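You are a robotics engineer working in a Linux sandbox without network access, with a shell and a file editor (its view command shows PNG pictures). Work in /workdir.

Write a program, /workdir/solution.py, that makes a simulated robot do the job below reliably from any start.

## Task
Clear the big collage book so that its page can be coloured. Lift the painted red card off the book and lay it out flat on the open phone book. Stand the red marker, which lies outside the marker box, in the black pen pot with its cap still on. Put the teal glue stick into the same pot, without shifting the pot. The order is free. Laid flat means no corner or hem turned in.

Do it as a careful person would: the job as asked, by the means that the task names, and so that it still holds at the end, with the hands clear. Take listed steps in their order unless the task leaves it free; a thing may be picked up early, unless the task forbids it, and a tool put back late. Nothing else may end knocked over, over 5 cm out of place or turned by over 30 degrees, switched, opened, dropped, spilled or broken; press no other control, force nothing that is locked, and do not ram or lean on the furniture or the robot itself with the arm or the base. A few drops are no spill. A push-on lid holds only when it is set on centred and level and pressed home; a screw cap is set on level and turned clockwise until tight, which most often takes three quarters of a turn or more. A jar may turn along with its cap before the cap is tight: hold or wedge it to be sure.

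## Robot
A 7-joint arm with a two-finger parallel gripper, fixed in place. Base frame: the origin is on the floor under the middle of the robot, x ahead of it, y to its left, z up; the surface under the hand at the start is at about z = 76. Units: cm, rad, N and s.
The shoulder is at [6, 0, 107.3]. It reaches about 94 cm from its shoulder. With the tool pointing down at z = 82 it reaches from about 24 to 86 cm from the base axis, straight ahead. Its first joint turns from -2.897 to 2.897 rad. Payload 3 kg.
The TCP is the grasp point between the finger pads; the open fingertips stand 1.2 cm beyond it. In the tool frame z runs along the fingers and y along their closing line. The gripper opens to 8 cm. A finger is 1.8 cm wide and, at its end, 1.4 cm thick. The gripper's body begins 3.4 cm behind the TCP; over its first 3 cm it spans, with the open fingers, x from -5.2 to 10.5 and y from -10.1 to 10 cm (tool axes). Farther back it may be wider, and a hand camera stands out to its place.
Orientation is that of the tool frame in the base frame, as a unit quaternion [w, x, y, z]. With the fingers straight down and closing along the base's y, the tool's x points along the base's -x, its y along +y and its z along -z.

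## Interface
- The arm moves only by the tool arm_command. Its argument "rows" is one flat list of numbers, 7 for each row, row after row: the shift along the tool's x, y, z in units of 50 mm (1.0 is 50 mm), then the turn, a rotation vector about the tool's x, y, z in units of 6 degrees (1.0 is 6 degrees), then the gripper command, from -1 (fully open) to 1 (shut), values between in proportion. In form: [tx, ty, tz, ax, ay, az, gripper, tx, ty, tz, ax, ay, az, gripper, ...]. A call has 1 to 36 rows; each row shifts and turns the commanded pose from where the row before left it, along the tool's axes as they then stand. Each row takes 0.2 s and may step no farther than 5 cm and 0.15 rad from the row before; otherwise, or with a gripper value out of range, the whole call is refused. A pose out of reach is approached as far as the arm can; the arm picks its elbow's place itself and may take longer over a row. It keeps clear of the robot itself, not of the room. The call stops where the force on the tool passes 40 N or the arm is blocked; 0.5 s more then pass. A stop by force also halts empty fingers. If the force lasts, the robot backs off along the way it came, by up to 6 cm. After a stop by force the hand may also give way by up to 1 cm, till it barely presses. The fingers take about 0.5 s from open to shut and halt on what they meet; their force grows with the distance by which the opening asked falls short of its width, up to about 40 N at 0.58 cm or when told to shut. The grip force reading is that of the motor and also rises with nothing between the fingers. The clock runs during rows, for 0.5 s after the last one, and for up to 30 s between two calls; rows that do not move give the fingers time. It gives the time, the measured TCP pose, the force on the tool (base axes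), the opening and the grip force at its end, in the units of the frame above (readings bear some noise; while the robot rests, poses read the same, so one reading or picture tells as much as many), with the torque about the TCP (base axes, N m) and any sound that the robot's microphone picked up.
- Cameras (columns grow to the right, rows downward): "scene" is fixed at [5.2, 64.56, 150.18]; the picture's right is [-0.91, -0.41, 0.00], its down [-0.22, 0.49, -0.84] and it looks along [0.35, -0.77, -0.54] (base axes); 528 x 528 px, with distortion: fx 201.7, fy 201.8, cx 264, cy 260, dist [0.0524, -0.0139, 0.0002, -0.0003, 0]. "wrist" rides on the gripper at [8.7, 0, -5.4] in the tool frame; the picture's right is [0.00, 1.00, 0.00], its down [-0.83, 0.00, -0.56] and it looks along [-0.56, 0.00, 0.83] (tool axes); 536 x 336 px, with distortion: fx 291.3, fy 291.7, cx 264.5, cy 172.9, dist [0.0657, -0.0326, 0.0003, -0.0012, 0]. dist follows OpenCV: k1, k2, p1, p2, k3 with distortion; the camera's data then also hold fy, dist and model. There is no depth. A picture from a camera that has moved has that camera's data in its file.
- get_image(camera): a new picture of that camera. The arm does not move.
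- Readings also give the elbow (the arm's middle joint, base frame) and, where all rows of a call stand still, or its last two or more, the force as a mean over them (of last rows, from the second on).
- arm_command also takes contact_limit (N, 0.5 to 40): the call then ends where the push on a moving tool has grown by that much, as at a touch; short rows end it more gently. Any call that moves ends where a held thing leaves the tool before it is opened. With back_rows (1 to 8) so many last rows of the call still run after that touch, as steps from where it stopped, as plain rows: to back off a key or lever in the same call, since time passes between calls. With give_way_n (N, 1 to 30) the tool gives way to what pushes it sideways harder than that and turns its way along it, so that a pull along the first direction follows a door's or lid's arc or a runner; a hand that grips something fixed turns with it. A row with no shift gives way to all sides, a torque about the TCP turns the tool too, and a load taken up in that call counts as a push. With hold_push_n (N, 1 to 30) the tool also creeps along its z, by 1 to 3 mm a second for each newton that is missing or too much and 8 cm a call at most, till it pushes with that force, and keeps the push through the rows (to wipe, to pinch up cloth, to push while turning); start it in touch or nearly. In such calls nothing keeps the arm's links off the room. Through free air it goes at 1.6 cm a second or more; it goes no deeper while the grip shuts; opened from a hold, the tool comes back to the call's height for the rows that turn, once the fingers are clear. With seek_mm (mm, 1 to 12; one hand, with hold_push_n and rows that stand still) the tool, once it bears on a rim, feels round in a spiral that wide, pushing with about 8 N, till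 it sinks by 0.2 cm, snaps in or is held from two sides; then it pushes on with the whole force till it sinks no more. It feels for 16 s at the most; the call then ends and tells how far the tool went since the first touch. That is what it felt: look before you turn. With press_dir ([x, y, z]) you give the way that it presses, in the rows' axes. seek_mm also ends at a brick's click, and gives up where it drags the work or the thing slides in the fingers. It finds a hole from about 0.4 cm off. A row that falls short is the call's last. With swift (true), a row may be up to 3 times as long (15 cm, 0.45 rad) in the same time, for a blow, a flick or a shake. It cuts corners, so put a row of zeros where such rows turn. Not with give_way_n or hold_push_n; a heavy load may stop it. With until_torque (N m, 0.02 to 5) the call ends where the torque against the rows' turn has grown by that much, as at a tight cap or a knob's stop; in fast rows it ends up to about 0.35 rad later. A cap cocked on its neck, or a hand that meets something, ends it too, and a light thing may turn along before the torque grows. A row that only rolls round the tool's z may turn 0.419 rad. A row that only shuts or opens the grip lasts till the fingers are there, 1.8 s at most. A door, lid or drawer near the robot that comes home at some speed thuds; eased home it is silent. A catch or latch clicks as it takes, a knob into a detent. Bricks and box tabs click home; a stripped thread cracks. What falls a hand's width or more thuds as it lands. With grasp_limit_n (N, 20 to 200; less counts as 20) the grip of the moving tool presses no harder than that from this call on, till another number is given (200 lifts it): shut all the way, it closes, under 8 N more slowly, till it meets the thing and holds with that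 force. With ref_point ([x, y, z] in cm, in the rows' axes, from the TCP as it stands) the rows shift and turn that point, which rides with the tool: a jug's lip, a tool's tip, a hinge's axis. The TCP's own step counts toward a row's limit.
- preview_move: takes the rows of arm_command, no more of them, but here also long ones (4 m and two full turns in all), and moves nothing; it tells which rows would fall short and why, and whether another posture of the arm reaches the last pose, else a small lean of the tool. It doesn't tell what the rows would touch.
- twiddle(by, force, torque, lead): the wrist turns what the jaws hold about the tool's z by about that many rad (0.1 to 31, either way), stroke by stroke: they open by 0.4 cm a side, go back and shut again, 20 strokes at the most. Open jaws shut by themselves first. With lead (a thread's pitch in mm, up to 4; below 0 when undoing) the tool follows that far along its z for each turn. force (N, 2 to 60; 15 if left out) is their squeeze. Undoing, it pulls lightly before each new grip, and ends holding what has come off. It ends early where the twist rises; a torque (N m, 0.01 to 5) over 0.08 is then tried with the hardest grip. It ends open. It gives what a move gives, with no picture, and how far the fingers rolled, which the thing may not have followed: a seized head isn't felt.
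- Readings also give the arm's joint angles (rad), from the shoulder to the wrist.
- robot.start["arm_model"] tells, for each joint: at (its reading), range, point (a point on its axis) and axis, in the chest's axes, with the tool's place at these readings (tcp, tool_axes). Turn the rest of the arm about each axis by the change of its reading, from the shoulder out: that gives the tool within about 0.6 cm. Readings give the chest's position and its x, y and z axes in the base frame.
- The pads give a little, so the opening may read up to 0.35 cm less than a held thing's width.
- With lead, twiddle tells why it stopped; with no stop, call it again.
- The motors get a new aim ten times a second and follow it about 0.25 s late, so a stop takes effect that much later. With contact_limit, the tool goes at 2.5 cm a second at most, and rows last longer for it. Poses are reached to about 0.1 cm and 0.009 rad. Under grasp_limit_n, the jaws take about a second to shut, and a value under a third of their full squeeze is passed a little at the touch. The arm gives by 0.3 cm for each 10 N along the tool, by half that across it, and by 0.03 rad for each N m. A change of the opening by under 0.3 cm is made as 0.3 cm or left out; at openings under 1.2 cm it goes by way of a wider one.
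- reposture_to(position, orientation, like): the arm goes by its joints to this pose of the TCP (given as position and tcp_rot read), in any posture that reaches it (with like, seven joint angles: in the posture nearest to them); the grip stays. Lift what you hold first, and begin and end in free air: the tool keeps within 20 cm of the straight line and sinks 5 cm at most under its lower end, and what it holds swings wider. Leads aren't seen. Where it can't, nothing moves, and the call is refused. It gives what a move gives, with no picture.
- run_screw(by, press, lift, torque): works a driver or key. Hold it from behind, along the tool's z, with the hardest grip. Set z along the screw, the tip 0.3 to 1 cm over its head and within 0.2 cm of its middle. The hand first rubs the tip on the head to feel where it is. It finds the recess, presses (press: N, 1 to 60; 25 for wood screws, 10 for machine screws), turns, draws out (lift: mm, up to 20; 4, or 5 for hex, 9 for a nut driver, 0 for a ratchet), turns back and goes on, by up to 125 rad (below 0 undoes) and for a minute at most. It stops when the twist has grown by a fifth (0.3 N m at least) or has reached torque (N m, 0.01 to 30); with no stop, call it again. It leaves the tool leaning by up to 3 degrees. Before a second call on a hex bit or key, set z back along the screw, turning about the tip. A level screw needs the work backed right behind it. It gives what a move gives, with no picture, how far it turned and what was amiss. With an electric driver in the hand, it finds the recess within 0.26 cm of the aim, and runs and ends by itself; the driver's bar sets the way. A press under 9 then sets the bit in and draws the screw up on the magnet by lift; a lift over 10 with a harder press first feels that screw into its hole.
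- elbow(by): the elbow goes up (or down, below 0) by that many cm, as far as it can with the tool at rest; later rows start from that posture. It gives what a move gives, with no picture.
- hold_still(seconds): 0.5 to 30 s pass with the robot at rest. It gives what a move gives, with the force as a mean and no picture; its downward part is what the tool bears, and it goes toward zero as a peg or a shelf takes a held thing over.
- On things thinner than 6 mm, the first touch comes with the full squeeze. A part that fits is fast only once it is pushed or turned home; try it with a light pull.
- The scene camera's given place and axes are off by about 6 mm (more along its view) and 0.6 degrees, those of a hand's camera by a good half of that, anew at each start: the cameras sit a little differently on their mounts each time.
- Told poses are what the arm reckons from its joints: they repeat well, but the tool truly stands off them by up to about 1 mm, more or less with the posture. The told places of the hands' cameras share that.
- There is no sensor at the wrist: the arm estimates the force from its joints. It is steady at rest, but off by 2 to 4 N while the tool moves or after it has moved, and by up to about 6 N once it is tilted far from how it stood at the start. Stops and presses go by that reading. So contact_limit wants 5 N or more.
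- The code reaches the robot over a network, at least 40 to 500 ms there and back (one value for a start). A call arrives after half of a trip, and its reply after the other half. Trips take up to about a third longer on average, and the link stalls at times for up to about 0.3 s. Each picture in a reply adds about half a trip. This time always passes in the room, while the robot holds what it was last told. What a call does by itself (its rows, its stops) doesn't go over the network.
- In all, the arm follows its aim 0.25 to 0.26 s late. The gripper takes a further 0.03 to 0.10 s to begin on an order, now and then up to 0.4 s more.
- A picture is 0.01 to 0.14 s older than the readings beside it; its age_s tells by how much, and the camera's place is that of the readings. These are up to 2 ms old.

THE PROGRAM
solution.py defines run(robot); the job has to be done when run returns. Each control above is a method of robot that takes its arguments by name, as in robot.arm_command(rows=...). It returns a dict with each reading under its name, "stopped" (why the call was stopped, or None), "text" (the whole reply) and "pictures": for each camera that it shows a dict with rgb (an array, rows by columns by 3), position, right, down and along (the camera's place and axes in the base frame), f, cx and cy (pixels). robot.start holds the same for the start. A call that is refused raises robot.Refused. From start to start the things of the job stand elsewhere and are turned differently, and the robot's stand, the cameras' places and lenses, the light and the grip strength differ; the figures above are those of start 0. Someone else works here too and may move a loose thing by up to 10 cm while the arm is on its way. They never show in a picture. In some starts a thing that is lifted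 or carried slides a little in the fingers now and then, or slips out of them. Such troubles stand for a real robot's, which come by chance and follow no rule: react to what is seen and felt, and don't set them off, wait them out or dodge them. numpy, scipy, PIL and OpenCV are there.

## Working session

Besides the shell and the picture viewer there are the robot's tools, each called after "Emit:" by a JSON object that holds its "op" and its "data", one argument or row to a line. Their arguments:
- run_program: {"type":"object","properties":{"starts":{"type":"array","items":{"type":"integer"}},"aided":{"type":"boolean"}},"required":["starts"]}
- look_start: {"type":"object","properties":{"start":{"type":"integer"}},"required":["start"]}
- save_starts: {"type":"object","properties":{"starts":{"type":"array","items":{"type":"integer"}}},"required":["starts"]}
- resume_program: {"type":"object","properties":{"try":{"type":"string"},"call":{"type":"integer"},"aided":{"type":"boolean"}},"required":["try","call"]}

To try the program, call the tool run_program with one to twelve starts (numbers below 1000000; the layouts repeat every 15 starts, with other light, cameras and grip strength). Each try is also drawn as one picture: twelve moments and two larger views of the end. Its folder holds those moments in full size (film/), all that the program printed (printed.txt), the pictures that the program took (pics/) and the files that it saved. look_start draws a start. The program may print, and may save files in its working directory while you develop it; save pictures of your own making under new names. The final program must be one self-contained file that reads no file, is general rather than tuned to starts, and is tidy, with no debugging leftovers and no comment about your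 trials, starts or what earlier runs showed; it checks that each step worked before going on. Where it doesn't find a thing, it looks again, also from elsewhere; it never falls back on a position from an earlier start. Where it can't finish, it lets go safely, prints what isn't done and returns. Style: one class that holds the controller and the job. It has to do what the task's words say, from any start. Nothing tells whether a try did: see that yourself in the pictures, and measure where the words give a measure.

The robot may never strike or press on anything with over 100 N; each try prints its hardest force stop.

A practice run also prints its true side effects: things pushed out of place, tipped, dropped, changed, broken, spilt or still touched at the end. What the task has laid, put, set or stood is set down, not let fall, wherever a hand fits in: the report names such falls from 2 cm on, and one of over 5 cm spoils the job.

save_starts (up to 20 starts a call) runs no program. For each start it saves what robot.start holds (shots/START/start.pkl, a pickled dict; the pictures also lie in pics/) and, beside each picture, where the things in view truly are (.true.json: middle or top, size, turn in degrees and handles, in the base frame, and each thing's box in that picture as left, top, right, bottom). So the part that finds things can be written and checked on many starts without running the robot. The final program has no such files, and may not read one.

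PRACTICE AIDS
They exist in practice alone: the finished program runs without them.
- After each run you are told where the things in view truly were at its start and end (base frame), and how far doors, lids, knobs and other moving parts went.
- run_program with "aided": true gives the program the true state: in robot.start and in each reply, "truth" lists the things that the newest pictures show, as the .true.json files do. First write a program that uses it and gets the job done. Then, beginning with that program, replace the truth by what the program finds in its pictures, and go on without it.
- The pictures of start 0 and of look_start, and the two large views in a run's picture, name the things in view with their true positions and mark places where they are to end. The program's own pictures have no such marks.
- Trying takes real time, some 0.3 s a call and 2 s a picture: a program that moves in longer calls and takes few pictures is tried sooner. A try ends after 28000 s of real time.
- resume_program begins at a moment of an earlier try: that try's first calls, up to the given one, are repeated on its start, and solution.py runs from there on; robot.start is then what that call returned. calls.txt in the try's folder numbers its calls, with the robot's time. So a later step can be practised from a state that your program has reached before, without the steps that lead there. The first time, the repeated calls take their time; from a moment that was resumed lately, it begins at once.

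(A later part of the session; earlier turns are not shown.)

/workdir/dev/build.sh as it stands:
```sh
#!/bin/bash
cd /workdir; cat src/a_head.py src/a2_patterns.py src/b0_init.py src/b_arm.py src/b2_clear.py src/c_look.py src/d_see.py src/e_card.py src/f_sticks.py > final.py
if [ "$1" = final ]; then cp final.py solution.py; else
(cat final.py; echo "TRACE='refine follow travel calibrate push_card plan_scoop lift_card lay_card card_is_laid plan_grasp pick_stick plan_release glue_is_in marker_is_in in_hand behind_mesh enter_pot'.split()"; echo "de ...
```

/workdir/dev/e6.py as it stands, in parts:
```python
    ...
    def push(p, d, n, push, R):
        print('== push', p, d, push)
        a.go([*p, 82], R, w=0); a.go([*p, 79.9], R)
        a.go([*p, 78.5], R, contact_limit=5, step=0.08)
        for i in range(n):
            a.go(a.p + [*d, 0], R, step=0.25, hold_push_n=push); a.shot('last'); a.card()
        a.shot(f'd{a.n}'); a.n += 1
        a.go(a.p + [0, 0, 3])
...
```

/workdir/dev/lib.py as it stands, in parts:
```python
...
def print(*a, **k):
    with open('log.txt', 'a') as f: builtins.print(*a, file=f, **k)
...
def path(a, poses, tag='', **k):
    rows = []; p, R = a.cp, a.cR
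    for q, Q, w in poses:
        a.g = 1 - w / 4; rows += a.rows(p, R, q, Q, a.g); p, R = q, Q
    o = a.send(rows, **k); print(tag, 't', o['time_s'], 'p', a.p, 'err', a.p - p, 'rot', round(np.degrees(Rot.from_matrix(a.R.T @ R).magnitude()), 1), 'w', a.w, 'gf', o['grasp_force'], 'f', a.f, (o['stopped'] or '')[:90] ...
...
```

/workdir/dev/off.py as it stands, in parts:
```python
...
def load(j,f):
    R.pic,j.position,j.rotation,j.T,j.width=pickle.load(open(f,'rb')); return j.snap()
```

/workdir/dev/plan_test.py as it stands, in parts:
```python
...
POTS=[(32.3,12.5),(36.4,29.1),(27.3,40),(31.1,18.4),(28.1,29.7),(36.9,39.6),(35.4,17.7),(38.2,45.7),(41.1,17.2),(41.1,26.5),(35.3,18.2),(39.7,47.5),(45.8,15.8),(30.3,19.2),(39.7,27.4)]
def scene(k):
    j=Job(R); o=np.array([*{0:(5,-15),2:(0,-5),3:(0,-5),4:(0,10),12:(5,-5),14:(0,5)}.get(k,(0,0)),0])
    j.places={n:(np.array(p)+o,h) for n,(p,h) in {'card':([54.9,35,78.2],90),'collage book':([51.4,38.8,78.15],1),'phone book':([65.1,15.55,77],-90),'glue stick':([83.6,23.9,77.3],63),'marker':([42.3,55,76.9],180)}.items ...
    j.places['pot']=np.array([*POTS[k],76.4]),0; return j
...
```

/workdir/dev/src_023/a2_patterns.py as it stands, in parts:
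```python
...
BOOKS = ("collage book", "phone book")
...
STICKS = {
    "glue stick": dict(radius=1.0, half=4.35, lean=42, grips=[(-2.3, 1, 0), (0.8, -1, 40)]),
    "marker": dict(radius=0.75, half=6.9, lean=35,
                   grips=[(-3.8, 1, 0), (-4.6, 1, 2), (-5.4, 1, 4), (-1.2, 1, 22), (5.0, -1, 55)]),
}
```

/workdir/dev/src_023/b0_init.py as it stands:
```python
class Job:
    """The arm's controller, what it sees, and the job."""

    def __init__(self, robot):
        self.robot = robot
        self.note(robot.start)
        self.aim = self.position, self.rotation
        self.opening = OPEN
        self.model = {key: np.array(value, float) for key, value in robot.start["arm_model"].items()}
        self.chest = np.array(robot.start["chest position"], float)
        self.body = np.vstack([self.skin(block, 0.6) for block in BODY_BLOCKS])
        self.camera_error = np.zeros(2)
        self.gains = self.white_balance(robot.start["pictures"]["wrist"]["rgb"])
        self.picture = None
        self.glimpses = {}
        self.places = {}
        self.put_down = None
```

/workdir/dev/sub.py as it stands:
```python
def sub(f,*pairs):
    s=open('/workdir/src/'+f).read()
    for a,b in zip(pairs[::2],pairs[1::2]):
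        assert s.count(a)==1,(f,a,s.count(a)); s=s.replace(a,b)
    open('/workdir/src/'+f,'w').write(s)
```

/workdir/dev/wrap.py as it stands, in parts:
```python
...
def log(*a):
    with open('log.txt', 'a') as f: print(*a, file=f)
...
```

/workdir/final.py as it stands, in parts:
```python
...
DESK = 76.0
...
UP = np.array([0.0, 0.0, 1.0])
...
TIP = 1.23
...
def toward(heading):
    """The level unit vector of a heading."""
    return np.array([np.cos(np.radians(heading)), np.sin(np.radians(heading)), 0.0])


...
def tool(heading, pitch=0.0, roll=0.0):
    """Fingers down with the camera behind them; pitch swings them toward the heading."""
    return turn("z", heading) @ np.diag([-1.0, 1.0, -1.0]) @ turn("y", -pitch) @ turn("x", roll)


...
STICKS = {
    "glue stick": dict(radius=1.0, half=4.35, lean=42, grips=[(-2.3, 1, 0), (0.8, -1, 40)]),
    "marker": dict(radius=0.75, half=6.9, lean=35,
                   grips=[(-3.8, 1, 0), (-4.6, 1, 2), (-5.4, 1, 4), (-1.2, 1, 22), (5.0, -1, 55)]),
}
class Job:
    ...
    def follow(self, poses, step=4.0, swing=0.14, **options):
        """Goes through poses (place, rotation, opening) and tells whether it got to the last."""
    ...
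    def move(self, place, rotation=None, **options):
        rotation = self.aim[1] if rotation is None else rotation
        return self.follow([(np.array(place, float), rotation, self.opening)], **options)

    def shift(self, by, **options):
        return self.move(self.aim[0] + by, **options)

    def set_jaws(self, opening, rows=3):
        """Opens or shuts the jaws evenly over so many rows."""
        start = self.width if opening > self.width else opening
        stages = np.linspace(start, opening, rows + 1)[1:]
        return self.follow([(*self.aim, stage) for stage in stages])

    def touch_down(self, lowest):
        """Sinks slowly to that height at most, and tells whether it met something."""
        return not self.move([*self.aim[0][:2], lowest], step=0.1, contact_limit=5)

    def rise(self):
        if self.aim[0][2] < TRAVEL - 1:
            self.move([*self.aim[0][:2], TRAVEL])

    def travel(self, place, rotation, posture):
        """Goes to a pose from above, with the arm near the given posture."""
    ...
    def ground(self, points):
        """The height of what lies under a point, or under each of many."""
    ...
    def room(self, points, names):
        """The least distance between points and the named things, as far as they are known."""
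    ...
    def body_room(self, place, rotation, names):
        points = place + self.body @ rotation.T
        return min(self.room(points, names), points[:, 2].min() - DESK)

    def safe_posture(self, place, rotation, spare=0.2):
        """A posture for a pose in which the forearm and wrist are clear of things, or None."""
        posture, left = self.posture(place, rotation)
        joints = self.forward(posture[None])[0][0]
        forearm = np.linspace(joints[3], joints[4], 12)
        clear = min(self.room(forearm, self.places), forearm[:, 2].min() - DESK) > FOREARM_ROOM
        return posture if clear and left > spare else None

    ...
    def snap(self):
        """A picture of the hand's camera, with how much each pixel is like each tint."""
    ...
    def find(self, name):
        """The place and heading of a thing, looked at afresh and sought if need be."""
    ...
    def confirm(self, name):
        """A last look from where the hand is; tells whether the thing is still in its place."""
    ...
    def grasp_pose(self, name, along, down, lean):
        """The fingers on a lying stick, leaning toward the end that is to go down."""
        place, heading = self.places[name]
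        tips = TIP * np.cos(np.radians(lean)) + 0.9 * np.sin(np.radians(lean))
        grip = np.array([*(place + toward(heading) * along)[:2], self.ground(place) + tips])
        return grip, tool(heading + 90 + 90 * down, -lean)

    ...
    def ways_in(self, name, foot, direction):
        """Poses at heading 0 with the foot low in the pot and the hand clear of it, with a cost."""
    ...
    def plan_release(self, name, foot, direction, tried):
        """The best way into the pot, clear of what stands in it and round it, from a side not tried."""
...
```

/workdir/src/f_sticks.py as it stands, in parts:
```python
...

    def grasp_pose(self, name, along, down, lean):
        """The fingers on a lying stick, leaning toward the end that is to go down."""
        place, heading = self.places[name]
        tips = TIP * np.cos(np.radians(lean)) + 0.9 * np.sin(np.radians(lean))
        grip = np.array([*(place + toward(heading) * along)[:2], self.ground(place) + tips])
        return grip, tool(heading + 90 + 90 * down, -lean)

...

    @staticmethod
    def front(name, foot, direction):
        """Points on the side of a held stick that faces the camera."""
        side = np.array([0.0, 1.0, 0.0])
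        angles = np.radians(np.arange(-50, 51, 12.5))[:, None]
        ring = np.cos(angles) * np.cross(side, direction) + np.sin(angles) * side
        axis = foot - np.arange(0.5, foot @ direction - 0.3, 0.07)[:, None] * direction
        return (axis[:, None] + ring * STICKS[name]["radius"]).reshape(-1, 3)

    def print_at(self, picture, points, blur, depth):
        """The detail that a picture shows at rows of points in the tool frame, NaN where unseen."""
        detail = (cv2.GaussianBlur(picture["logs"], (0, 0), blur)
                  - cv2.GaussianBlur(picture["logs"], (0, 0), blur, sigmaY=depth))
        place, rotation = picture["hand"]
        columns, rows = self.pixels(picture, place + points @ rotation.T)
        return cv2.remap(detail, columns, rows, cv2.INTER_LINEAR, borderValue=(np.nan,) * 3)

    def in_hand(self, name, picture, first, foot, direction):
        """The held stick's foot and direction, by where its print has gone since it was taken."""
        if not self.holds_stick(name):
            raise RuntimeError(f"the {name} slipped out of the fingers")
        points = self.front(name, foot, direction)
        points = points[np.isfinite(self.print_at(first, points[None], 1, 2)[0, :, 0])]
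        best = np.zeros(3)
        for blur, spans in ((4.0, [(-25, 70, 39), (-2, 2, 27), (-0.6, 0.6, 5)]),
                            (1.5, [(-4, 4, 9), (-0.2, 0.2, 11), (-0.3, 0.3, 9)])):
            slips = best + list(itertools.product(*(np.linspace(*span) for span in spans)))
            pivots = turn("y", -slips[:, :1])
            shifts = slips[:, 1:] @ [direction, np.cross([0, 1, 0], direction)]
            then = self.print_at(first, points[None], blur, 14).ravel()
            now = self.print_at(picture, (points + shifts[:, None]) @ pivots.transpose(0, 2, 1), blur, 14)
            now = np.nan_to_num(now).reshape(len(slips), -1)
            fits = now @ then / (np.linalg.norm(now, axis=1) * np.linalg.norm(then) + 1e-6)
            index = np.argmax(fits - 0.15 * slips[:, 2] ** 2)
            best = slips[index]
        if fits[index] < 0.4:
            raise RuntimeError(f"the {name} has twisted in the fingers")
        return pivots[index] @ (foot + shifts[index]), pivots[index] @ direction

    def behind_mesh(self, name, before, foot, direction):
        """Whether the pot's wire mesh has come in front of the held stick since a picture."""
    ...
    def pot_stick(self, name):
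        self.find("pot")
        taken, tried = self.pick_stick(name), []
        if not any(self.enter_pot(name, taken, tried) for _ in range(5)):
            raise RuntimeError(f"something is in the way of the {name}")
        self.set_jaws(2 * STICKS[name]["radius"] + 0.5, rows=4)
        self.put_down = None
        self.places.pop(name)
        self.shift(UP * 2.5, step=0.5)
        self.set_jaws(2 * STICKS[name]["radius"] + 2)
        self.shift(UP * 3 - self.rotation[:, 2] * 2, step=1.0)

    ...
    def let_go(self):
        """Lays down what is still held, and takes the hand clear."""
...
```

View /workdir/runs/024_start76/film.png

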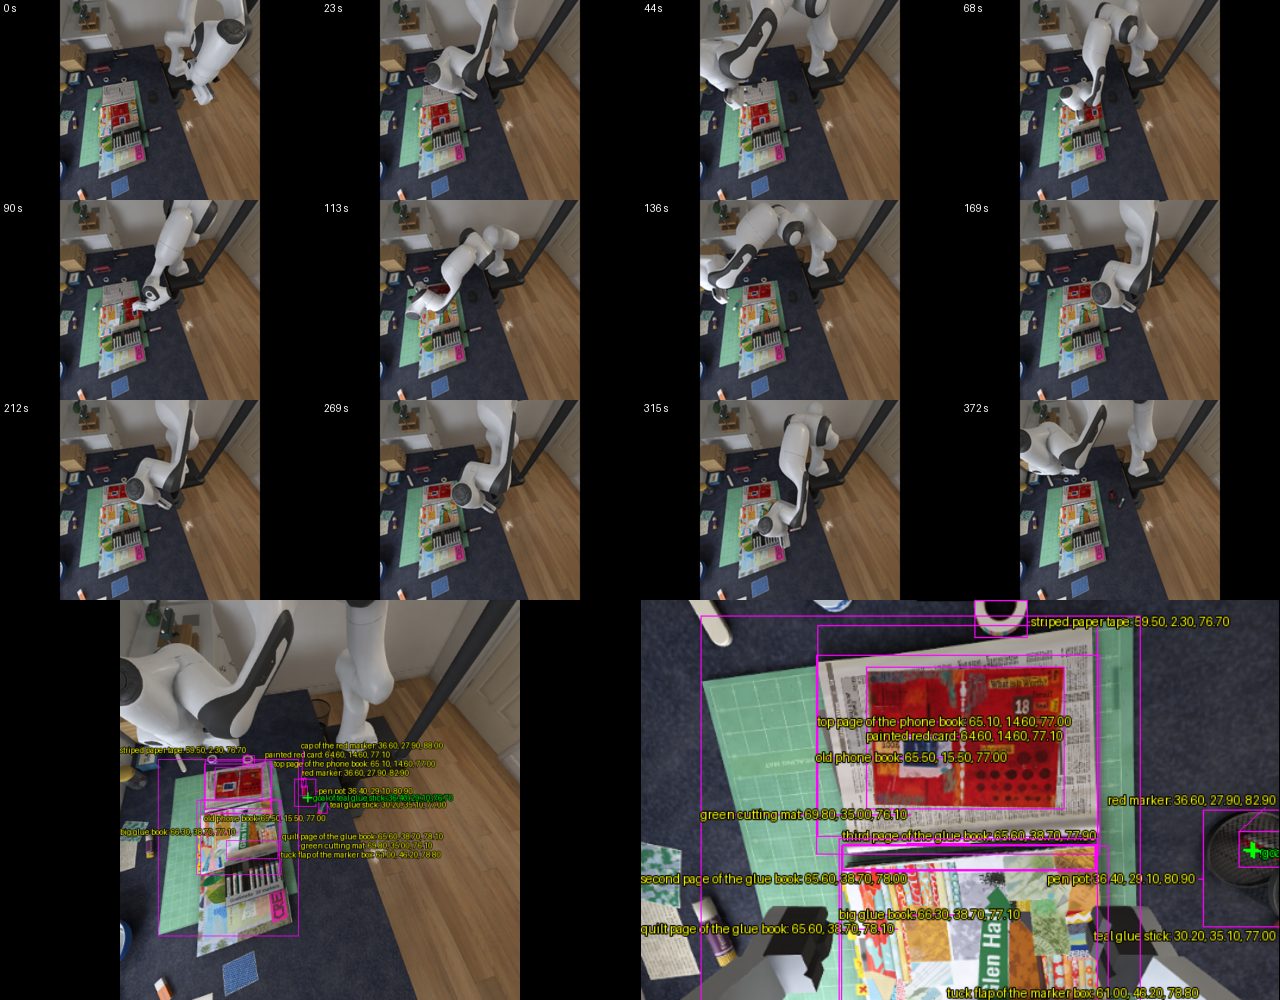

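```bash
cd /workdir; python3 - <<'E'
import json
d=json.load(open('shots/1/pics/000_scene.true.json')) if __import__('os').path.exists('shots/1/pics/000_scene.true.json') else None
import glob
print(glob.glob('shots/1/pics/*'))
for t in (d if isinstance(d,list) else d.get('things',d)):
    print({k:v for k,v in t.items() if k not in('box',)})
E
grep -h "TRUE teal" runs/02[3-7]_*/log.txt | awk '{print $5,$6,$7,$8,$9}' | tr -d '[],' | awk '$3<79.5' | awk '{printf "%.0f %.0f %.1f %s %s\n",$1,$2,$3,$4,$5}' | sort -n | uniq | tr '\n' ';' | cut -c1-3000
```

```text
['shots/1/pics/000_wrist.true.json', 'shots/1/pics/000_scene.png', 'shots/1/pics/000_wrist.json', 'shots/1/pics/000_scene.json', 'shots/1/pics/000_scene.true.json', 'shots/1/pics/000_wrist.png']
{'name': 'painted red card', 'centre': [65.0, 38.2, 78.2], 'corners': [[72.2, 28.3, 78.1], [72.0, 48.2, 78.1], [57.9, 48.1, 78.1], [58.0, 28.1, 78.1]], 'top_z': 78.4, 'own_corners': [[57.9, 48.1, 78.1], [58.0, 28.1, 78.1], [72.2, 28.3, 78.1], [72.0, 48.2, 78.1]], 'lies_open': 1.0}
{'name': 'open phone book', 'top': [65.1, 14.6, 77.0], 'size': [17.6, 26.0], 'yaw': -90.0}
{'name': 'red marker', 'centre': [42.0, 55.0, 76.9], 'size': [1.5, 1.5, 12.9], 'yaw': -87.0, 'tilt': 89, 'foot_top_z': [75.8, 78.1]}
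{'name': 'teal glue stick', 'centre': [83.6, 23.8, 77.3], 'size': [2.0, 2.0, 6.2], 'yaw': 153.0, 'tilt': 90, 'foot_top_z': [76.1, 78.4]}
{'name': 'pen pot', 'centre': [36.4, 29.1, 80.9], 'size': [8.0, 8.0, 9.8], 'yaw': -146.0, 'tilt': 0, 'foot_top_z': [76.0, 85.8]}
28 -19 77.0 -95.0 90;31 -10 77.0 -36.0 90;31 -10 77.1 -24.0 91;32 -10 77.0 -34.0 90;32 -12 77.0 78.0 90;32 -13 77.0 -104.0 90;32 -9 77.0 102.0 90;38 17 77.0 127.0 90;43 -8 77.0 115.0 90;44 -11 77.0 -68.0 90;44 -6 77.0 -70.0 90;44 -6 77.0 108.0 90;44 -7 77.0 108.0 90;44 -7 77.0 109.0 90;44 -7 77.0 110.0 90;44 -7 77.0 110.0 91;44 -7 77.0 112.0 90;44 -8 77.0 110.0 90;45 -12 77.0 -65.0 90;45 -12 77.0 -67.0 90;45 -12 77.0 -89.0 90;45 -13 77.0 -81.0 90;45 -7 77.0 103.0 90;45 -7 77.0 104.0 90;45 -7 77.0 106.0 90;45 -7 77.0 107.0 90;45 -7 77.0 108.0 90;45 -7 77.0 110.0 90;45 -7 77.0 111.0 91;45 -9 77.0 110.0 90;46 -7 77.0 103.0 90;46 -7 77.0 106.0 90;57 -5 77.0 125.0 90;57 -5 77.0 126.0 90;77 20 77.9 -179.0 90;77 20 77.9 -180.0 90;77 20 77.9 180.0 90;77 24 77.9 158.0 90;77 25 77.9 158.0 90;77 25 77.9 160.0 90;77 25 77.9 161.0 90;77 25 78.0 158.0 90;80 20 77.3 -180.0 90;80 20 77.3 178.0 90;80 20 77.3 179.0 90;80 20 77.3 180.0 90;82 18 77.3 150.0 90;82 18 77.3 151.0 90;82 18 77.3 152.0 90;83 19 77.3 152.0 90;83 19 77.3 153.0 90;83 19 77.4 156.0 91;83 23 77.3 153.0 90;83 23 77.3 154.0 90;83 23 77.3 155.0 90;83 29 77.3 153.0 90;83 29 77.3 156.0 91;84 19 77.3 154.0 90;84 24 77.3 153.0 90;84 24 77.3 154.0 90;84 24 77.3 155.0 90;84 27 77.3 149.0 90;84 28 77.3 151.0 90;84 28 77.3 152.0 90;84 33 77.3 153.0 90;84 33 77.3 154.0 90;84 33 77.3 155.0 90;84 34 77.3 160.0 91;90 11 77.3 -6.0 90;
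```

```bash
cd /workdir; for d in runs/02[0-7]_*; do python3 - $d <<'E'
import sys,re,os
d=sys.argv[1]
if not os.path.exists(d+'/log.txt'): sys.exit()
L=open(d+'/log.txt').read().split('\n')
for i,l in enumerate(L):
    if 'held thing left' in l:
        m=re.search(r'stop (\d+) (\w+) (\[.*?\])',l)
        nxt=next((x for x in L[i:] if re.search(r'spot glue stick \(0\.[7-9]',x)),'')
        print(d[5:],m.group(2)[:5],m.group(3),'->',nxt[nxt.find('('):])
E
done
```

```text
023_start66 repos [36.22, 29.2, 106.0] -> (0.86 [37.54 29.57 77.15] 204.50)
023_start70 arm_c [82.04, 20.27, 81.67] -> (0.85 [82.99 22.28 77.15] 64.00)
024_start76 arm_c [82.62, 21.82, 94.38] -> (0.95 [87.66 11.94 77.15] 241.50)
024_start76 repos [34.32, 40.08, 106.31] -> (0.88 [30.18 35.19 77.15] 229.50)
025_start74 arm_c [82.31, 26.58, 80.95] -> (0.79 [84.22 28.61 77.15] 63.50)
026_start74 arm_c [82.21, 26.73, 103.79] -> (0.79 [77.03 20.26 78.15] 271.00)
026_start74 arm_c [77.0, 22.75, 99.68] -> (0.78 [76.79 24.98 78.15] 70.00)
026_start78 arm_c [81.8, 16.79, 82.35] -> (0.86 [82.35 18.15 77.15] 61.00)
026_start78 arm_c [80.8, 16.32, 82.65] -> (0.87 [81.7  17.71 77.15] 61.50)
026_start83 arm_c [82.36, 21.38, 81.93] -> (0.82 [83.29 22.98 77.15] 63.00)
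026_start83 arm_c [82.18, 20.05, 101.43] -> (0.75 [80.07 20.1  77.15] 268.00)
027_start74 arm_c [42.18, -7.58, 81.29] -> (0.82 [44.3  -5.4  77.15] 21.50)
027_start74 arm_c [41.76, -6.19, 96.68] -> (0.83 [32.5  -8.6  77.15] 191.00)
027_start74 repos [40.83, -6.27, 106.12] -> (0.84 [38.31 16.97 77.15] 216.50)
027_start74 arm_c [46.45, -6.63, 81.59] -> (0.85 [45.56 -6.73 77.15] 196.50)
027_start74 arm_c [48.08, -6.28, 94.98] -> (0.81 [57.31 -4.61 77.15] 35.00)
027_start74 arm_c [55.11, -6.57, 81.42] -> (0.83 [57.04 -5.22 77.15] 36.50)
027_start74 arm_c [42.09, -7.66, 80.7] -> (0.83 [44.29 -6.42 77.15] 18.00)
027_start74 arm_c [41.78, -7.14, 97.25] -> 
027_start79 arm_c [42.25, -7.85, 104.76] -> (0.80 [ 31.98 -12.04  77.15] 165.50)
027_start79 arm_c [33.91, -12.56, 81.58] -> (0.86 [43.86 -7.09 77.15] 20.50)
027_start79 arm_c [41.64, -8.12, 81.43] -> (0.84 [42.96 -7.69 77.15] 27.50)
027_start79 arm_c [41.17, -8.45, 94.1] -> (0.82 [ 31.31 -10.17  77.15] 235.00)
027_start79 arm_c [32.35, -8.5, 81.56] -> (0.84 [ 31.43 -10.52  77.15] 236.00)
027_start79 arm_c [42.33, -8.33, 81.05] -> (0.87 [44.19 -7.01 77.15] 21.50)
027_start79 arm_c [42.18, -7.88, 80.51] -> (0.86 [44.78 -8.64 77.15] 20.50)
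027_start79 arm_c [42.56, -9.67, 81.5] -> (0.89 [ 44.39 -10.76  77.15] 21.50)
027_start79 arm_c [42.15, -11.87, 80.54] -> (0.83 [ 44.72 -11.65  77.15] 24.50)
027_start83 arm_c [82.4, 21.27, 93.4] -> (0.79 [90.75 10.02 77.15] 82.00)
```

```bash
cd /workdir; python3 -c "
from PIL import Image
a=Image.open('shots/1/pics/000_scene.png').resize((1056,1056),Image.LANCZOS).crop((0,150,800,1056)); a.save('dev/s.png')"; cat dev/e14.py | head -60
```

```text
def DEV(j):
    j.set_jaws(OPEN); j.survey(*SURVEY[0]); j.survey(*SURVEY[1]); j.calibrate(); j.find_books()
    for n,leans,spot,grip in (('glue stick',(42,0,20,42,0,20),[42,-8],-2.3),('marker',(11,35),[34,-16],-3.8)):
      STICKS[n]['grips']=[(grip,1,0),(-grip,-1,0)]
      for lean in (STICKS[n]['lean'],*leans):
        STICKS[n]['lean']=lean; done=0; out=[]; fails=0
        while done<7 and fails<3:
            try: taken=j.pick_stick(n)
            except RuntimeError as e: out.append('X'); fails+=1; j.let_go(); continue
            done+=1
            if not j.holds_stick(n): out.append(f'S{j.position[2]:.0f}'); j.let_go(); continue
            out.append('.'); p,r,q=j.put_down
            if np.linalg.norm(p[:2]-spot)>7:
                r=turn('z',-heading_of(r@taken[2])+20)@r; p=np.array([*spot,p[2]-(j.ground(j.places[n][0])-DESK)-.3]); q=j.posture(p,r)[0]
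                j.travel(p+UP*8,r,q)
                if not j.holds_stick(n): out.append('T'); j.let_go(); continue
                j.move(p+UP); j.touch_down(p[2]-.5); j.places[n]=j.position+r@(taken[1]-taken[2]*STICKS[n]['half']),20; j.put_down=None; j.let_go()
                if not leans.count(lean) or done==1: break
                continue
            while done<7:
                j.move(p+UP); j.move(p,step=.3); j.set_jaws(j.width+1.5); j.set_jaws(0); done+=1
                if not j.holds_stick(n): out.append('M'); break
                j.shift(UP*4,step=1.0); j.rise()
                if not j.holds_stick(n): out.append(f'S{j.position[2]:.0f}'); break
                out.append('.')
            j.let_go()
        log('LEAN',n,lean,''.join(out))
```

View /workdir/dev/s.png

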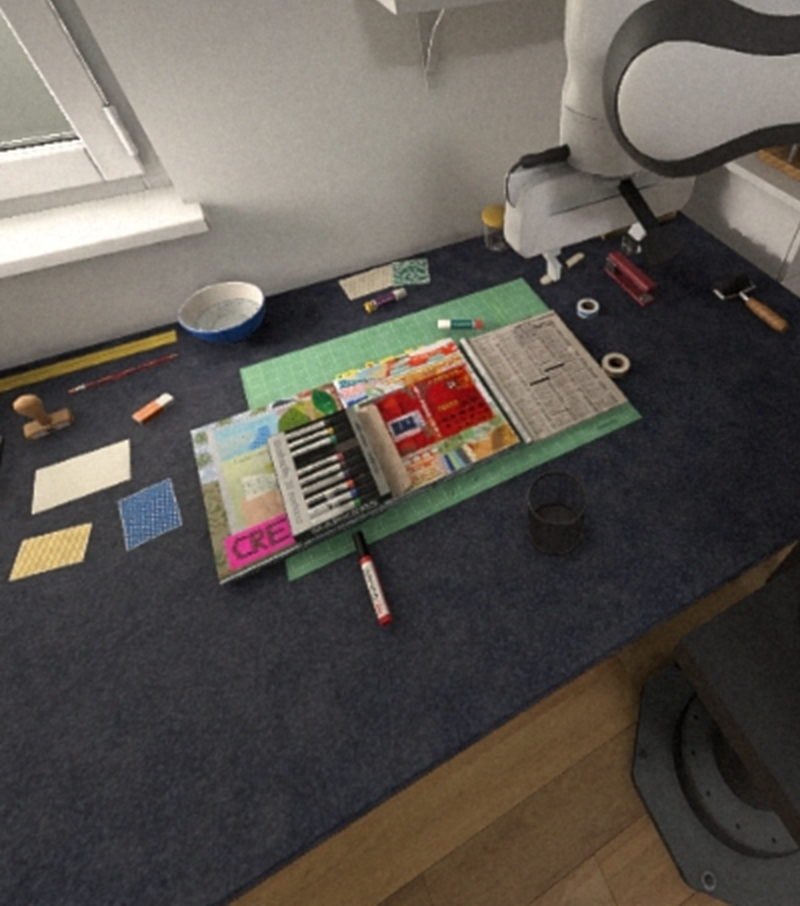

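```bash
cd /workdir; dev/build.sh; python3 - <<'E'
import pickle,glob
names=set()
for f in glob.glob('runs/027_start79/p*.pkl'):
    T=pickle.load(open(f,'rb'))[3]; names|=set(T)
print(names)
import sys,time; sys.path.insert(0,'dev'); from plan_test import *
j=scene(1)
for n,grips in (('glue stick',[(-3.3,1),(-2.3,1),(-1,1),(0.8,-1),(2.9,-1)]),('marker',[(-5.4,1),(-3.8,1),(-1.2,1),(5,-1)])):
  for along,down in grips:
    s=''
    for lean in (-12,0,10,20,30,42):
        p,Rm=j.grasp_pose(n,along,down,lean); c,h=j.places[n]; d=toward(h)*down
        foot=Rm.T@(np.array([*c[:2],j.ground(c)+STICKS[n]['radius']])+d*STICKS[n]['half']-p); d=Rm.T@d
        t=time.time(); W=list(j.ways_in(n,foot,d)); t=time.time()-t
        s+=f' {lean}:{min(w[3][0][2] for w in W)-.3:.1f}({len(W)},{t:.1f}s)' if W else f' {lean}:-({t:.1f}s)'
    print(n,along,down,s)
E
```

```text
{'painted red card', 'cap of the plum glue stick', 'top page of the phone book', 'knob of the teal glue stick', 'stapler arm', 'cap of the orange marker', 'old phone book', 'pen pot', 'third page of the glue book', 'brown marker', 'second page of the glue book', 'blue paper tape', 'purple marker', 'striped paper tape', 'plum glue stick', 'cap of the blue marker', 'cap of the green marker', 'cap of the red marker', 'red marker', 'cap of the purple marker', 'torn snippet of cream paper', 'cap of the brown marker', 'quilt page of the glue book', 'pot', 'green cutting mat', 'open phone book', 'tuck flap of the marker box', 'knob of the plum glue stick', 'big glue book', 'cap of the teal glue stick', 'orange marker', 'roller of the brayer', 'blue marker', 'teal glue stick', 'wine-red stapler', 'lid of the marker box', 'rubber brayer', 'green marker'}
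glue stick -3.3 1  -12:3.5(3,0.4s) 0:3.0(48,0.3s) 10:2.8(53,0.3s) 20:2.5(53,0.3s) 30:2.2(53,0.3s) 42:2.0(53,0.3s)
glue stick -2.3 1  -12:4.5(1,0.3s) 0:4.0(25,0.3s) 10:3.8(45,0.3s) 20:3.4(23,0.3s) 30:3.2(23,0.3s) 42:3.0(23,0.3s)
glue stick -1 1  -12:-(0.4s) 0:-(0.3s) 10:-(0.3s) 20:4.7(3,0.3s) 30:4.5(9,0.4s) 42:4.2(11,0.4s)
glue stick 0.8 -1  -12:-(0.3s) 0:-(0.4s) 10:-(0.5s) 20:-(0.5s) 30:4.7(2,0.5s) 42:4.4(8,0.4s)
glue stick 2.9 -1  -12:3.9(1,0.3s) 0:3.5(39,0.3s) 10:3.2(53,0.3s) 20:2.8(53,0.3s) 30:2.7(53,0.3s) 42:2.3(53,0.3s)
marker -5.4 1  -12:-(0.4s) 0:0.3(38,0.2s) 10:0.3(55,0.0s) 20:0.3(55,0.0s) 30:0.3(55,0.0s) 42:0.3(55,0.0s)
marker -3.8 1  -12:1.9(1,0.4s) 0:0.3(40,0.2s) 10:0.3(55,0.1s) 20:0.3(55,0.1s) 30:0.3(55,0.0s) 42:0.3(55,0.0s)
marker -1.2 1  -12:2.9(15,0.4s) 0:2.5(48,0.3s) 10:2.2(55,0.3s) 20:1.8(55,0.3s) 30:1.6(55,0.2s) 42:1.1(55,0.2s)
marker 5 -1  -12:-(0.3s) 0:0.3(35,0.2s) 10:0.3(55,0.0s) 20:0.3(55,0.0s) 30:0.3(55,0.0s) 42:0.3(55,0.0s)
```

```bash
cd /workdir; cp -r src dev/src_024; cat dev/sub.py; cat > /tmp/ed1.py <<'E'
exec(open('dev/sub.py').read())
sub('src/a2_patterns.py',
'''grips=[(-2.3, 1, 0), (0.8, -1, 40)]),''','''grips=[(-2.3, 1, 0), (2.7, -1, 30)]),''')
sub('src/b0_init.py','''        self.put_down = None
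''','''        self.grasps_tried = []
        self.put_down = None
''')
s=open('src/f_sticks.py').read()
a=s.index('    def grasp_pose'); b=s.index('    @staticmethod\n    def front')
new='''    @staticmethod
    def on_tips(point, heading, lean):
        """The pose with the fingertips level with a point, and the fingers leaning toward a heading."""
        tips = TIP * np.cos(np.radians(lean)) + 0.9 * np.sin(np.radians(lean))
        return point + UP * tips, tool(heading + 180, -lean)

    def grasp_pose(self, name, along, down, lean):
        """The fingers on a lying stick, leaning toward the end that is to go down."""
        centre, heading = self.places[name]
        grip = centre + toward(heading) * along
        grip[2] = max(self.ground(centre), self.ground(grip))
        return self.on_tips(grip, heading + 90 - 90 * down, lean)

    def plan_grasp(self, name):
        """The untried grasp with the most lean that has room, as the lean stands the stick up; or None."""
        stick = STICKS[name]
        others = set(self.places) - {name}
        choices = []
        for (along, down, shunned), lean in itertools.product(stick["grips"], range(stick["lean"], -1, -2)):
            place, rotation = self.grasp_pose(name, along, down, lean)
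            if any(np.linalg.norm(place - old) < 1.0 and np.linalg.norm(rotation - old_rotation) < 0.5
                   for old, old_rotation in self.grasps_tried):
                continue
            to_books = self.body_room(place, rotation, others - {"pot"})
            to_pot = self.room(place + self.body @ rotation.T, ["pot"])
            if to_books < 0.15 or to_pot < 0.4:
                continue
            cost = shunned - lean + 30 * (max(0.5 - to_books, 0) + max(0.9 - to_pot, 0))
            for play in (2.2, 1.3):
                opening = 2 * stick["radius"] + play
                fingers = place + self.fingers(opening + 0.3) @ rotation.T
                propped = max((self.ground(fingers) - fingers[:, 2]).max() - 0.2, 0)
                if propped < 1.0 and self.room(fingers, others - set(BOOKS)) > 0.3:
                    choices.append((cost + 60 * propped - 4 * play, opening, along, down, lean))
        for _, opening, *grasp in sorted(choices):
            place, rotation = self.grasp_pose(name, *grasp)
            posture = self.safe_posture(place, rotation, 0.12)
            if posture is not None and self.posture(place + UP * 16, rotation)[1] > 0.05:
                return grasp, opening, posture
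        return None

    def ways_out(self, name):
        """Pushes on a stick's ends, the best first: (the end, the heading from it, the stroke)."""
        radius, half = STICKS[name]["radius"], STICKS[name]["half"]
        centre, heading = self.places[name]
        others = set(self.places) - {name}
        pushes = []
        for inward, veer in itertools.product((heading, heading + 180), (0, -20, 20, -40, 40)):
            end = np.array([*(centre - toward(inward) * half)[:2], self.ground(centre)])
            stroke = toward(inward + veer) * NUDGE
            axis = np.linspace(end, end + toward(inward) * 2 * half, 12) + UP * radius
            rooms = [self.room(axis + stroke * share, others) for share in np.linspace(0, 1, 7)]
            if min(rooms) > min(rooms[0], radius) - 0.2:
                goal = centre + stroke
                gain = min(rooms[-1], 4) + min(self.room(axis + stroke, ["pot"]), 11) / 2 - abs(veer) / 40
                outlying = max(np.hypot(*goal[:2]) - 80, 0) + max(NEAR_EDGE - goal[0], 0)
                pushes.append((outlying - gain, end, inward, stroke))
        return [push[1:] for push in sorted(pushes, key=lambda push: push[0])]

    def plan_nudge(self, name):
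        """The shut fingers' path for the best push that has room, their rotation, and a posture."""
        others = set(self.places) - {name}
        hands = [(swing, lean, aside) for swing in range(-180, 180, 30) for lean in (0, 20, 40)
                 for aside in (0, -0.9, 0.9)]
        hands.sort(key=lambda hand: hand[0] % 90 and 40 + abs(hand[0]) / 9 + hand[1] / 4 + 20 * abs(hand[2]))
        for end, inward, stroke in self.ways_out(name):
            for swing, lean, aside in hands:
                touch, rotation = self.on_tips(end + toward(inward + 90) * aside, inward + swing, lean)
                fingers = self.fingers(0) @ rotation.T
                low = fingers[:, 2] + touch[2] < end[2] + 2 * STICKS[name]["radius"]
                touch = touch + UP * 0.4 - toward(inward) * (fingers[low] @ toward(inward)).max()
                path = [touch - toward(inward), touch, touch + stroke]
                if all(self.body_room(place, rotation, others) > 0.4 and self.room(place + fingers, others) > 0.15
                       for place in (path[0], *np.linspace(*path[1:], 4))):
                    posture = self.safe_posture(path[0], rotation, 0.12)
                    if posture is not None and self.posture(path[-1], rotation)[1] > 0.05:
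                        return path, rotation, posture
        raise RuntimeError(f"there is no room to take the {name}")

    def nudge(self, name):
        """Pushes a stick out of a place where it cannot be taken."""
        (start, *path), rotation, posture = self.plan_nudge(name)
        self.set_jaws(0)
        if (self.travel(start + UP * 7, rotation, posture)
                and self.move(start + UP * 0.5, contact_limit=6)):
            self.touch_down(start[2] - 0.8)
            lift = UP * (self.position[2] + 0.3 - start[2])
            self.follow([(place + lift, rotation, 0) for place in (start, *path)], step=0.3, contact_limit=6)
            self.shift(UP * 3 + (start - path[0]) / 2, step=1.0)
        self.let_go()

    def holds_stick(self, name):
        return abs(self.width - 2 * STICKS[name]["radius"] + 0.1) < 0.4

    def pick_stick(self, name):
        """Takes a stick; returns a picture of it in the hand, its foot and its direction there."""
        stick = STICKS[name]
        for _ in range(4):
            self.find(name)
            plan = self.plan_grasp(name)
            if plan:
                break
            self.nudge(name)
        else:
            raise RuntimeError(f"the {name} does not come free")
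        grasp, opening, posture = plan
        place, rotation = self.grasp_pose(name, *grasp)
        self.grasps_tried.append((place, rotation))
        self.set_jaws(opening)
        if not self.travel(place + UP * 7, rotation, posture):
            raise RuntimeError(f"the {name} is out of reach")
        if not self.confirm(name):
            raise RuntimeError(f"the {name} has been moved")
        place, rotation = self.grasp_pose(name, *grasp)
        self.move(place + UP * 6, rotation)
        if not self.move(place + UP * 1.2, contact_limit=8):
            raise RuntimeError(f"the fingers met something beside the {name}")
        self.touch_down(place[2] - 0.6)
        self.move(self.position + UP * 0.15, rotation)
        self.set_jaws(0)
        if not self.holds_stick(name):
            raise RuntimeError(f"the fingers missed the {name}")
        self.put_down = self.position, rotation, posture
        centre, heading = self.places[name]
        direction = toward(heading) * grasp[1]
        height = self.ground(centre) + stick["radius"] + min(self.position[2] - place[2], 0.3)
        foot = np.array([*centre[:2], height]) + direction * stick["half"] - self.position
        taken = self.snap(), rotation.T @ foot * [1, 0, 1], rotation.T @ direction
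        # The way up leads inward, so that a stick that falls stays within reach.
        inward = np.array([*place[:2] * min(68 / np.hypot(*place[:2]), 1), DESK + 17])
        if not (self.shift(UP * 4, step=1.0) and self.move(inward)) and not self.holds_stick(name):
            raise RuntimeError(f"the {name} slipped out of the fingers")
        self.rise()
        return taken

'''
open('src/f_sticks.py','w').write(s[:a]+new+s[b:])
sub('src/a2_patterns.py','''(5.0, -1, 55)]),
}
''','''(5.0, -1, 55)]),
}
NUDGE = 7.0
NEAR_EDGE = 33.0
''')
E
python3 /tmp/ed1.py; dev/build.sh; python3 dev/plan_test.py 0 1 4
```

```text
def sub(f,*pairs):
    s=open('/workdir/src/'+f).read()
    for a,b in zip(pairs[::2],pairs[1::2]):
        assert s.count(a)==1,(f,a,s.count(a)); s=s.replace(a,b)
    open('/workdir/src/'+f,'w').write(s)
1 scoop [4. 0. 0.] | [-2.3, 1, 42] 3.3 z 86.0 foot [ 0.26 -0.97  3.02] tilt 13 head 105 | [-3.8, 1, 11] 3.7 z 87.6 foot [0.99 1.71 0.5 ] tilt 8 head -165 1.1
4 scoop [-0.  0.  0.] | [-2.3, 1, 42] 3.3 z 86.0 foot [ 0.5  -0.87  3.02] tilt 13 head 120 | [-3.8, 1, 11] 3.7 z 87.6 foot [0.51 1.91 0.5 ] tilt 8 head -150 1.0Traceback (most recent call last):
  File "/tmp/ed1.py", line 2, in <module>
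    sub('src/a2_patterns.py',
    ~~~^^^^^^^^^^^^^^^^^^^^^^
    '''grips=[(-2.3, 1, 0), (0.8, -1, 40)]),''','''grips=[(-2.3, 1, 0), (2.7, -1, 30)]),''')
    ^^^^^^^^^^^^^^^^^^^^^^^^^^^^^^^^^^^^^^^^^^^^^^^^^^^^^^^^^^^^^^^^^^^^^^^^^^^^^^^^^^^^^^^^
  File "<string>", line 2, in sub
FileNotFoundError: [Errno 2] No such file or directory: '/workdir/src/src/a2_patterns.py'
```

```bash
cd /workdir; sed -i "s#sub('src/#sub('#" /tmp/ed1.py; python3 - <<'E'
s=open('/tmp/ed1.py').read()
s=s.replace("hands.sort(key=lambda hand: hand[0] % 90 and 40 + abs(hand[0]) / 9 + hand[1] / 4 + 20 * abs(hand[2]))",
"hands.sort(key=lambda h: 40 * bool(h[0] % 90) + abs(h[0]) / 9 + h[1] / 4 + 20 * abs(h[2]))")
s=s.replace("self.position[2] + 0.3 - start[2]","self.position[2] + 0.45 - start[2]")
open('/tmp/ed1.py','w').write(s)
E
python3 /tmp/ed1.py; dev/build.sh; python3 dev/plan_test.py 0 1 4
cat > dev/drop_test.py <<'E'
import sys,time; sys.path.insert(0,'/workdir/dev'); from plan_test import *
from multiprocessing import Pool
n='glue stick'
def sample(j,rng,kind):
    pot=j.places['pot'][0]; book,bh=j.places['collage book']
    for _ in range(1000):
        h=rng.uniform(0,360)
        if kind=='pot': c=pot+toward(rng.uniform(0,360))*rng.uniform(5,14)
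        elif kind=='touch':
            b=rng.uniform(0,360); h=b+rng.choice([90,-90]); c=pot+toward(b)*5.1+toward(h)*rng.uniform(-3,3)
        elif kind=='book':
            u=rng.choice([-1.3,31.1]); h=bh+rng.choice([90,-90]); c=book+toward(bh)*u+toward(bh+90)*rng.uniform(-12,8)
        elif kind=='far': c=j.places[n][0]+np.array([*rng.normal(0,6,2),0])
        else: s=rng.uniform(); c=pot*s+j.places[n][0]*(1-s)+np.array([*rng.normal(0,6,2),0])
        c=np.array([*c[:2],0.]); c[2]=j.ground(c)+1.0
        ax=c+np.outer(np.linspace(-4,4,9),toward(h))
        if j.room(ax,set(j.places)-{n})>0.95 and c[0]>24 and np.linalg.norm((c-pot)[:2])>4.5: return c,h
def one(a):
    kind,i=a; rng=np.random.default_rng(i); k=i%15; j=scene(k); j.places['card']=j.places['phone book']
    c,h=sample(j,rng,kind); j.places[n]=c,h; out=''; t=time.time()
    for it in range(4):
        plan=j.plan_grasp(n)
        if plan:
            g=plan[0]; p,Rm=j.grasp_pose(n,*g); cc,hh=j.places[n]; d=toward(hh)*g[1]
            foot=Rm.T@(np.array([*cc[:2],j.ground(cc)+1])+d*4.35-p); d=Rm.T@d
            try: j.plan_release(n,foot,d,[]); out+='G'
            except RuntimeError: out+='R'
            return kind,k,c,h,out,g,time.time()-t
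        try: path,r,q=j.plan_nudge(n)
        except RuntimeError: return kind,k,c,h,out+'X',None,time.time()-t
        out+='n'; cc=j.places[n][0]+path[2]-path[1]; cc[2]=j.ground(cc)+1; j.places[n]=cc,j.places[n][1]
    return kind,k,c,h,out+'X',None,time.time()-t
if __name__=='__main__':
    from collections import Counter
    with Pool(8) as P:
        for kind in sys.argv[2:]:
            R=P.map(one,[(kind,i) for i in range(int(sys.argv[1]))],1)
            print(kind,Counter(r[4] for r in R),'tmax %.1f'%max(r[-1] for r in R),Counter((r[5][0],r[5][2]//10*10) for r in R if r[5]))
            for r in R:
                if r[4][-1]!='G': print('  ',r[1],r[2][:2],'r %.0f'%np.hypot(*r[2][:2]),'dpot',(r[2][:2]-POTS[r[1]]),round(r[3]),r[4],r[5])
E
nproc; OMP_NUM_THREADS=1 OPENBLAS_NUM_THREADS=1 timeout 550 python3 dev/drop_test.py 45 pot touch book far path
```

```text
1 scoop [4. 0. 0.] | [-2.3, 1, 42] 3.3 z 86.0 foot [ 0.26 -0.97  3.02] tilt 13 head 105 | [-3.8, 1, 11] 3.7 z 87.6 foot [0.99 1.71 0.5 ] tilt 8 head -165 1.1
4 scoop [-0.  0.  0.] | [-2.3, 1, 42] 3.3 z 86.0 foot [ 0.5  -0.87  3.02] tilt 13 head 120 | [-3.8, 1, 11] 3.7 z 87.6 foot [0.51 1.91 0.5 ] tilt 8 head -150 1.0
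2
pot Counter({'G': 29, 'nG': 9, 'nX': 4, 'X': 2, 'nnG': 1}) tmax 31.5 Counter({(-2.3, 40): 19, (2.7, 40): 15, (2.7, 30): 3, (2.7, 0): 1, (-2.3, 20): 1})
   12 [52.13 13.6 ] r 54 dpot [ 6.33 -2.2 ] 90 nX None
   0 [27.04 15.01] r 31 dpot [-5.26  2.51] 85 nX None
   3 [24.12 14.04] r 28 dpot [-6.98 -4.36] 92 nX None
   5 [45.81 46.23] r 65 dpot [8.91 6.63] 207 X None
   10 [30.61  5.57] r 31 dpot [ -4.69 -12.63] 263 nX None
   13 [24.3  15.54] r 29 dpot [-6.   -3.66] 302 X None
touch Counter({'nG': 31, 'X': 8, 'nnG': 3, 'nnX': 2, 'nnnX': 1}) tmax 58.6 Counter({(2.7, 40): 15, (-2.3, 40): 10, (2.7, 30): 3, (-2.3, 30): 2, (-2.3, 0): 1, (2.7, 20): 1, (-2.3, 20): 1, (2.7, 0): 1})
   8 [46.32 18.52] r 50 dpot [5.22 1.32] 445 X None
   12 [49.99 12.31] r 51 dpot [ 4.19 -3.49] 431 X None
   0 [31.85  6.73] r 33 dpot [-0.45 -5.77] 384 X None
   3 [32.51 12.9 ] r 35 dpot [ 1.41 -5.5 ] 168 nnX None
   7 [40.67 50.26] r 65 dpot [2.47 4.56] -18 X None
   11 [38.93 52.7 ] r 66 dpot [-0.77  5.2 ] 174 X None
   0 [27.46 14.2 ] r 31 dpot [-4.84  1.7 ] 244 nnX None
   2 [32.81 41.87] r 53 dpot [5.51 1.87] 440 X None
   3 [27.08 14.93] r 31 dpot [-4.02 -3.47] 115 X None
   6 [31.65 21.21] r 38 dpot [-3.75  3.51] 233 nnnX None
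   10 [31.05 14.34] r 34 dpot [-4.25 -3.86] 340 X None
book Counter({'X': 20, 'nX': 13, 'nG': 11, 'nnX': 1}) tmax 32.6 Counter({(-2.3, 40): 7, (-2.3, 20): 2, (2.7, 30): 1, (-2.3, 30): 1})
   0 [87.69 13.16] r 89 dpot [55.39  0.66] 91 nnX None
   1 [82.65 30.23] r 88 dpot [46.25  1.13] -89 nX None
   2 [82.61 27.84] r 87 dpot [ 55.31 -12.16] 91 nX None
   4 [82.36 56.87] r 100 dpot [54.26 27.17] -89 X None
   6 [82.58 34.72] r 90 dpot [47.18 17.02] 91 X None
   7 [82.43 42.86] r 93 dpot [44.23 -2.84] -89 X None
   9 [82.49 39.41] r 91 dpot [41.39 12.91] 91 X None
   10 [82.66 30.06] r 88 dpot [47.36 11.86] -89 nX None
   11 [82.49 39.37] r 91 dpot [42.79 -8.13] 91 X None
   12 [87.64 26.13] r 91 dpot [41.84 10.33] -89 X None
   13 [82.42 43.56] r 93 dpot [52.12 24.36] -89 X None
   14 [82.46 46.4 ] r 95 dpot [42.76 19.  ] 91 X None
   0 [87.58 19.23] r 90 dpot [55.28  6.73] -89 nX None
   1 [82.67 29.23] r 88 dpot [46.27  0.13] 91 nX None
   5 [82.46 41.22] r 92 dpot [45.56  1.62] -89 X None
   6 [82.37 46.51] r 95 dpot [46.97 28.81] 91 X None
   7 [82.67 29.12] r 88 dpot [ 44.47 -16.58] 91 nX None
   8 [82.58 34.33] r 89 dpot [41.48 17.13] 91 X None
   9 [82.5  38.84] r 91 dpot [41.4  12.34] 91 X None
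   10 [82.63 31.68] r 88 dpot [47.33 13.48] 91 nX None
   11 [82.68 28.7 ] r 88 dpot [ 42.98 -18.8 ] 91 nX None
   12 [87.6  28.21] r 92 dpot [41.8  12.41] 91 X None
   14 [82.52 42.73] r 93 dpot [42.82 15.33] -89 X None
   0 [87.67 14.19] r 89 dpot [55.37  1.69] 91 nX None
   2 [82.57 29.89] r 88 dpot [ 55.27 -10.11] -89 nX None
   3 [82.58 29.53] r 88 dpot [51.48 11.13] -89 nX None
   5 [82.38 46.04] r 94 dpot [45.48  6.44] 91 X None
   6 [82.53 37.56] r 91 dpot [47.13 19.86] -89 X None
   7 [82.68 28.72] r 88 dpot [ 44.48 -16.98] -89 nX None
   8 [82.55 36.11] r 90 dpot [41.45 18.91] 91 X None
   9 [82.43 43.17] r 93 dpot [41.33 16.67] -89 X None
   11 [82.66 29.86] r 88 dpot [ 42.96 -17.64] -89 nX None
   12 [87.41 39.51] r 96 dpot [41.61 23.71] 91 X None
   14 [82.56 40.46] r 92 dpot [42.86 13.06] 91 X None
far Counter({'G': 28, 'X': 9, 'nnX': 3, 'nnnnX': 2, 'nnnX': 1, 'nnG': 1, 'nG': 1}) tmax 164.5 Counter({(-2.3, 40): 10, (2.7, 40): 7, (-2.3, 30): 5, (2.7, 30): 4, (-2.3, 20): 2, (-2.3, 10): 1, (2.7, 20): 1})
   2 [94.4  25.76] r 98 dpot [ 67.1  -14.24] 33 X None
   5 [90.42 24.56] r 94 dpot [ 53.52 -15.04] 103 nnX None
   11 [91.76 31.25] r 97 dpot [ 52.06 -16.25] 46 X None
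   12 [94.88 23.35] r 98 dpot [49.08  7.55] 90 X None
   0 [93.3   0.31] r 93 dpot [ 61.   -12.19] 249 nnnX None
   4 [89.56 36.4 ] r 97 dpot [61.46  6.7 ] 151 X None
   5 [90.82 32.28] r 96 dpot [53.92 -7.32] 101 X None
   12 [93.26 24.69] r 96 dpot [47.46  8.89] 251 X None
   14 [83.98 27.55] r 88 dpot [44.28  0.15] 95 nnX None
   0 [93.06  3.08] r 93 dpot [60.76 -9.42] 85 nnnnX None
   5 [88.23 30.8 ] r 93 dpot [51.33 -8.8 ] 122 X None
   6 [90.31 24.7 ] r 94 dpot [54.91  7.  ] 145 nnnnX None
   7 [89.33 27.05] r 93 dpot [ 51.13 -18.65] 253 nnX None
   8 [84.43 25.52] r 88 dpot [43.33  8.32] 175 X None
   14 [84.21 30.86] r 90 dpot [44.51  3.46] 44 X None
path Counter({'G': 44, 'nG': 1}) tmax 8.9 Counter({(-2.3, 40): 29, (2.7, 40): 10, (-2.3, 10): 2, (-2.3, 30): 2, (2.7, 20): 1, (2.7, 30): 1})
```

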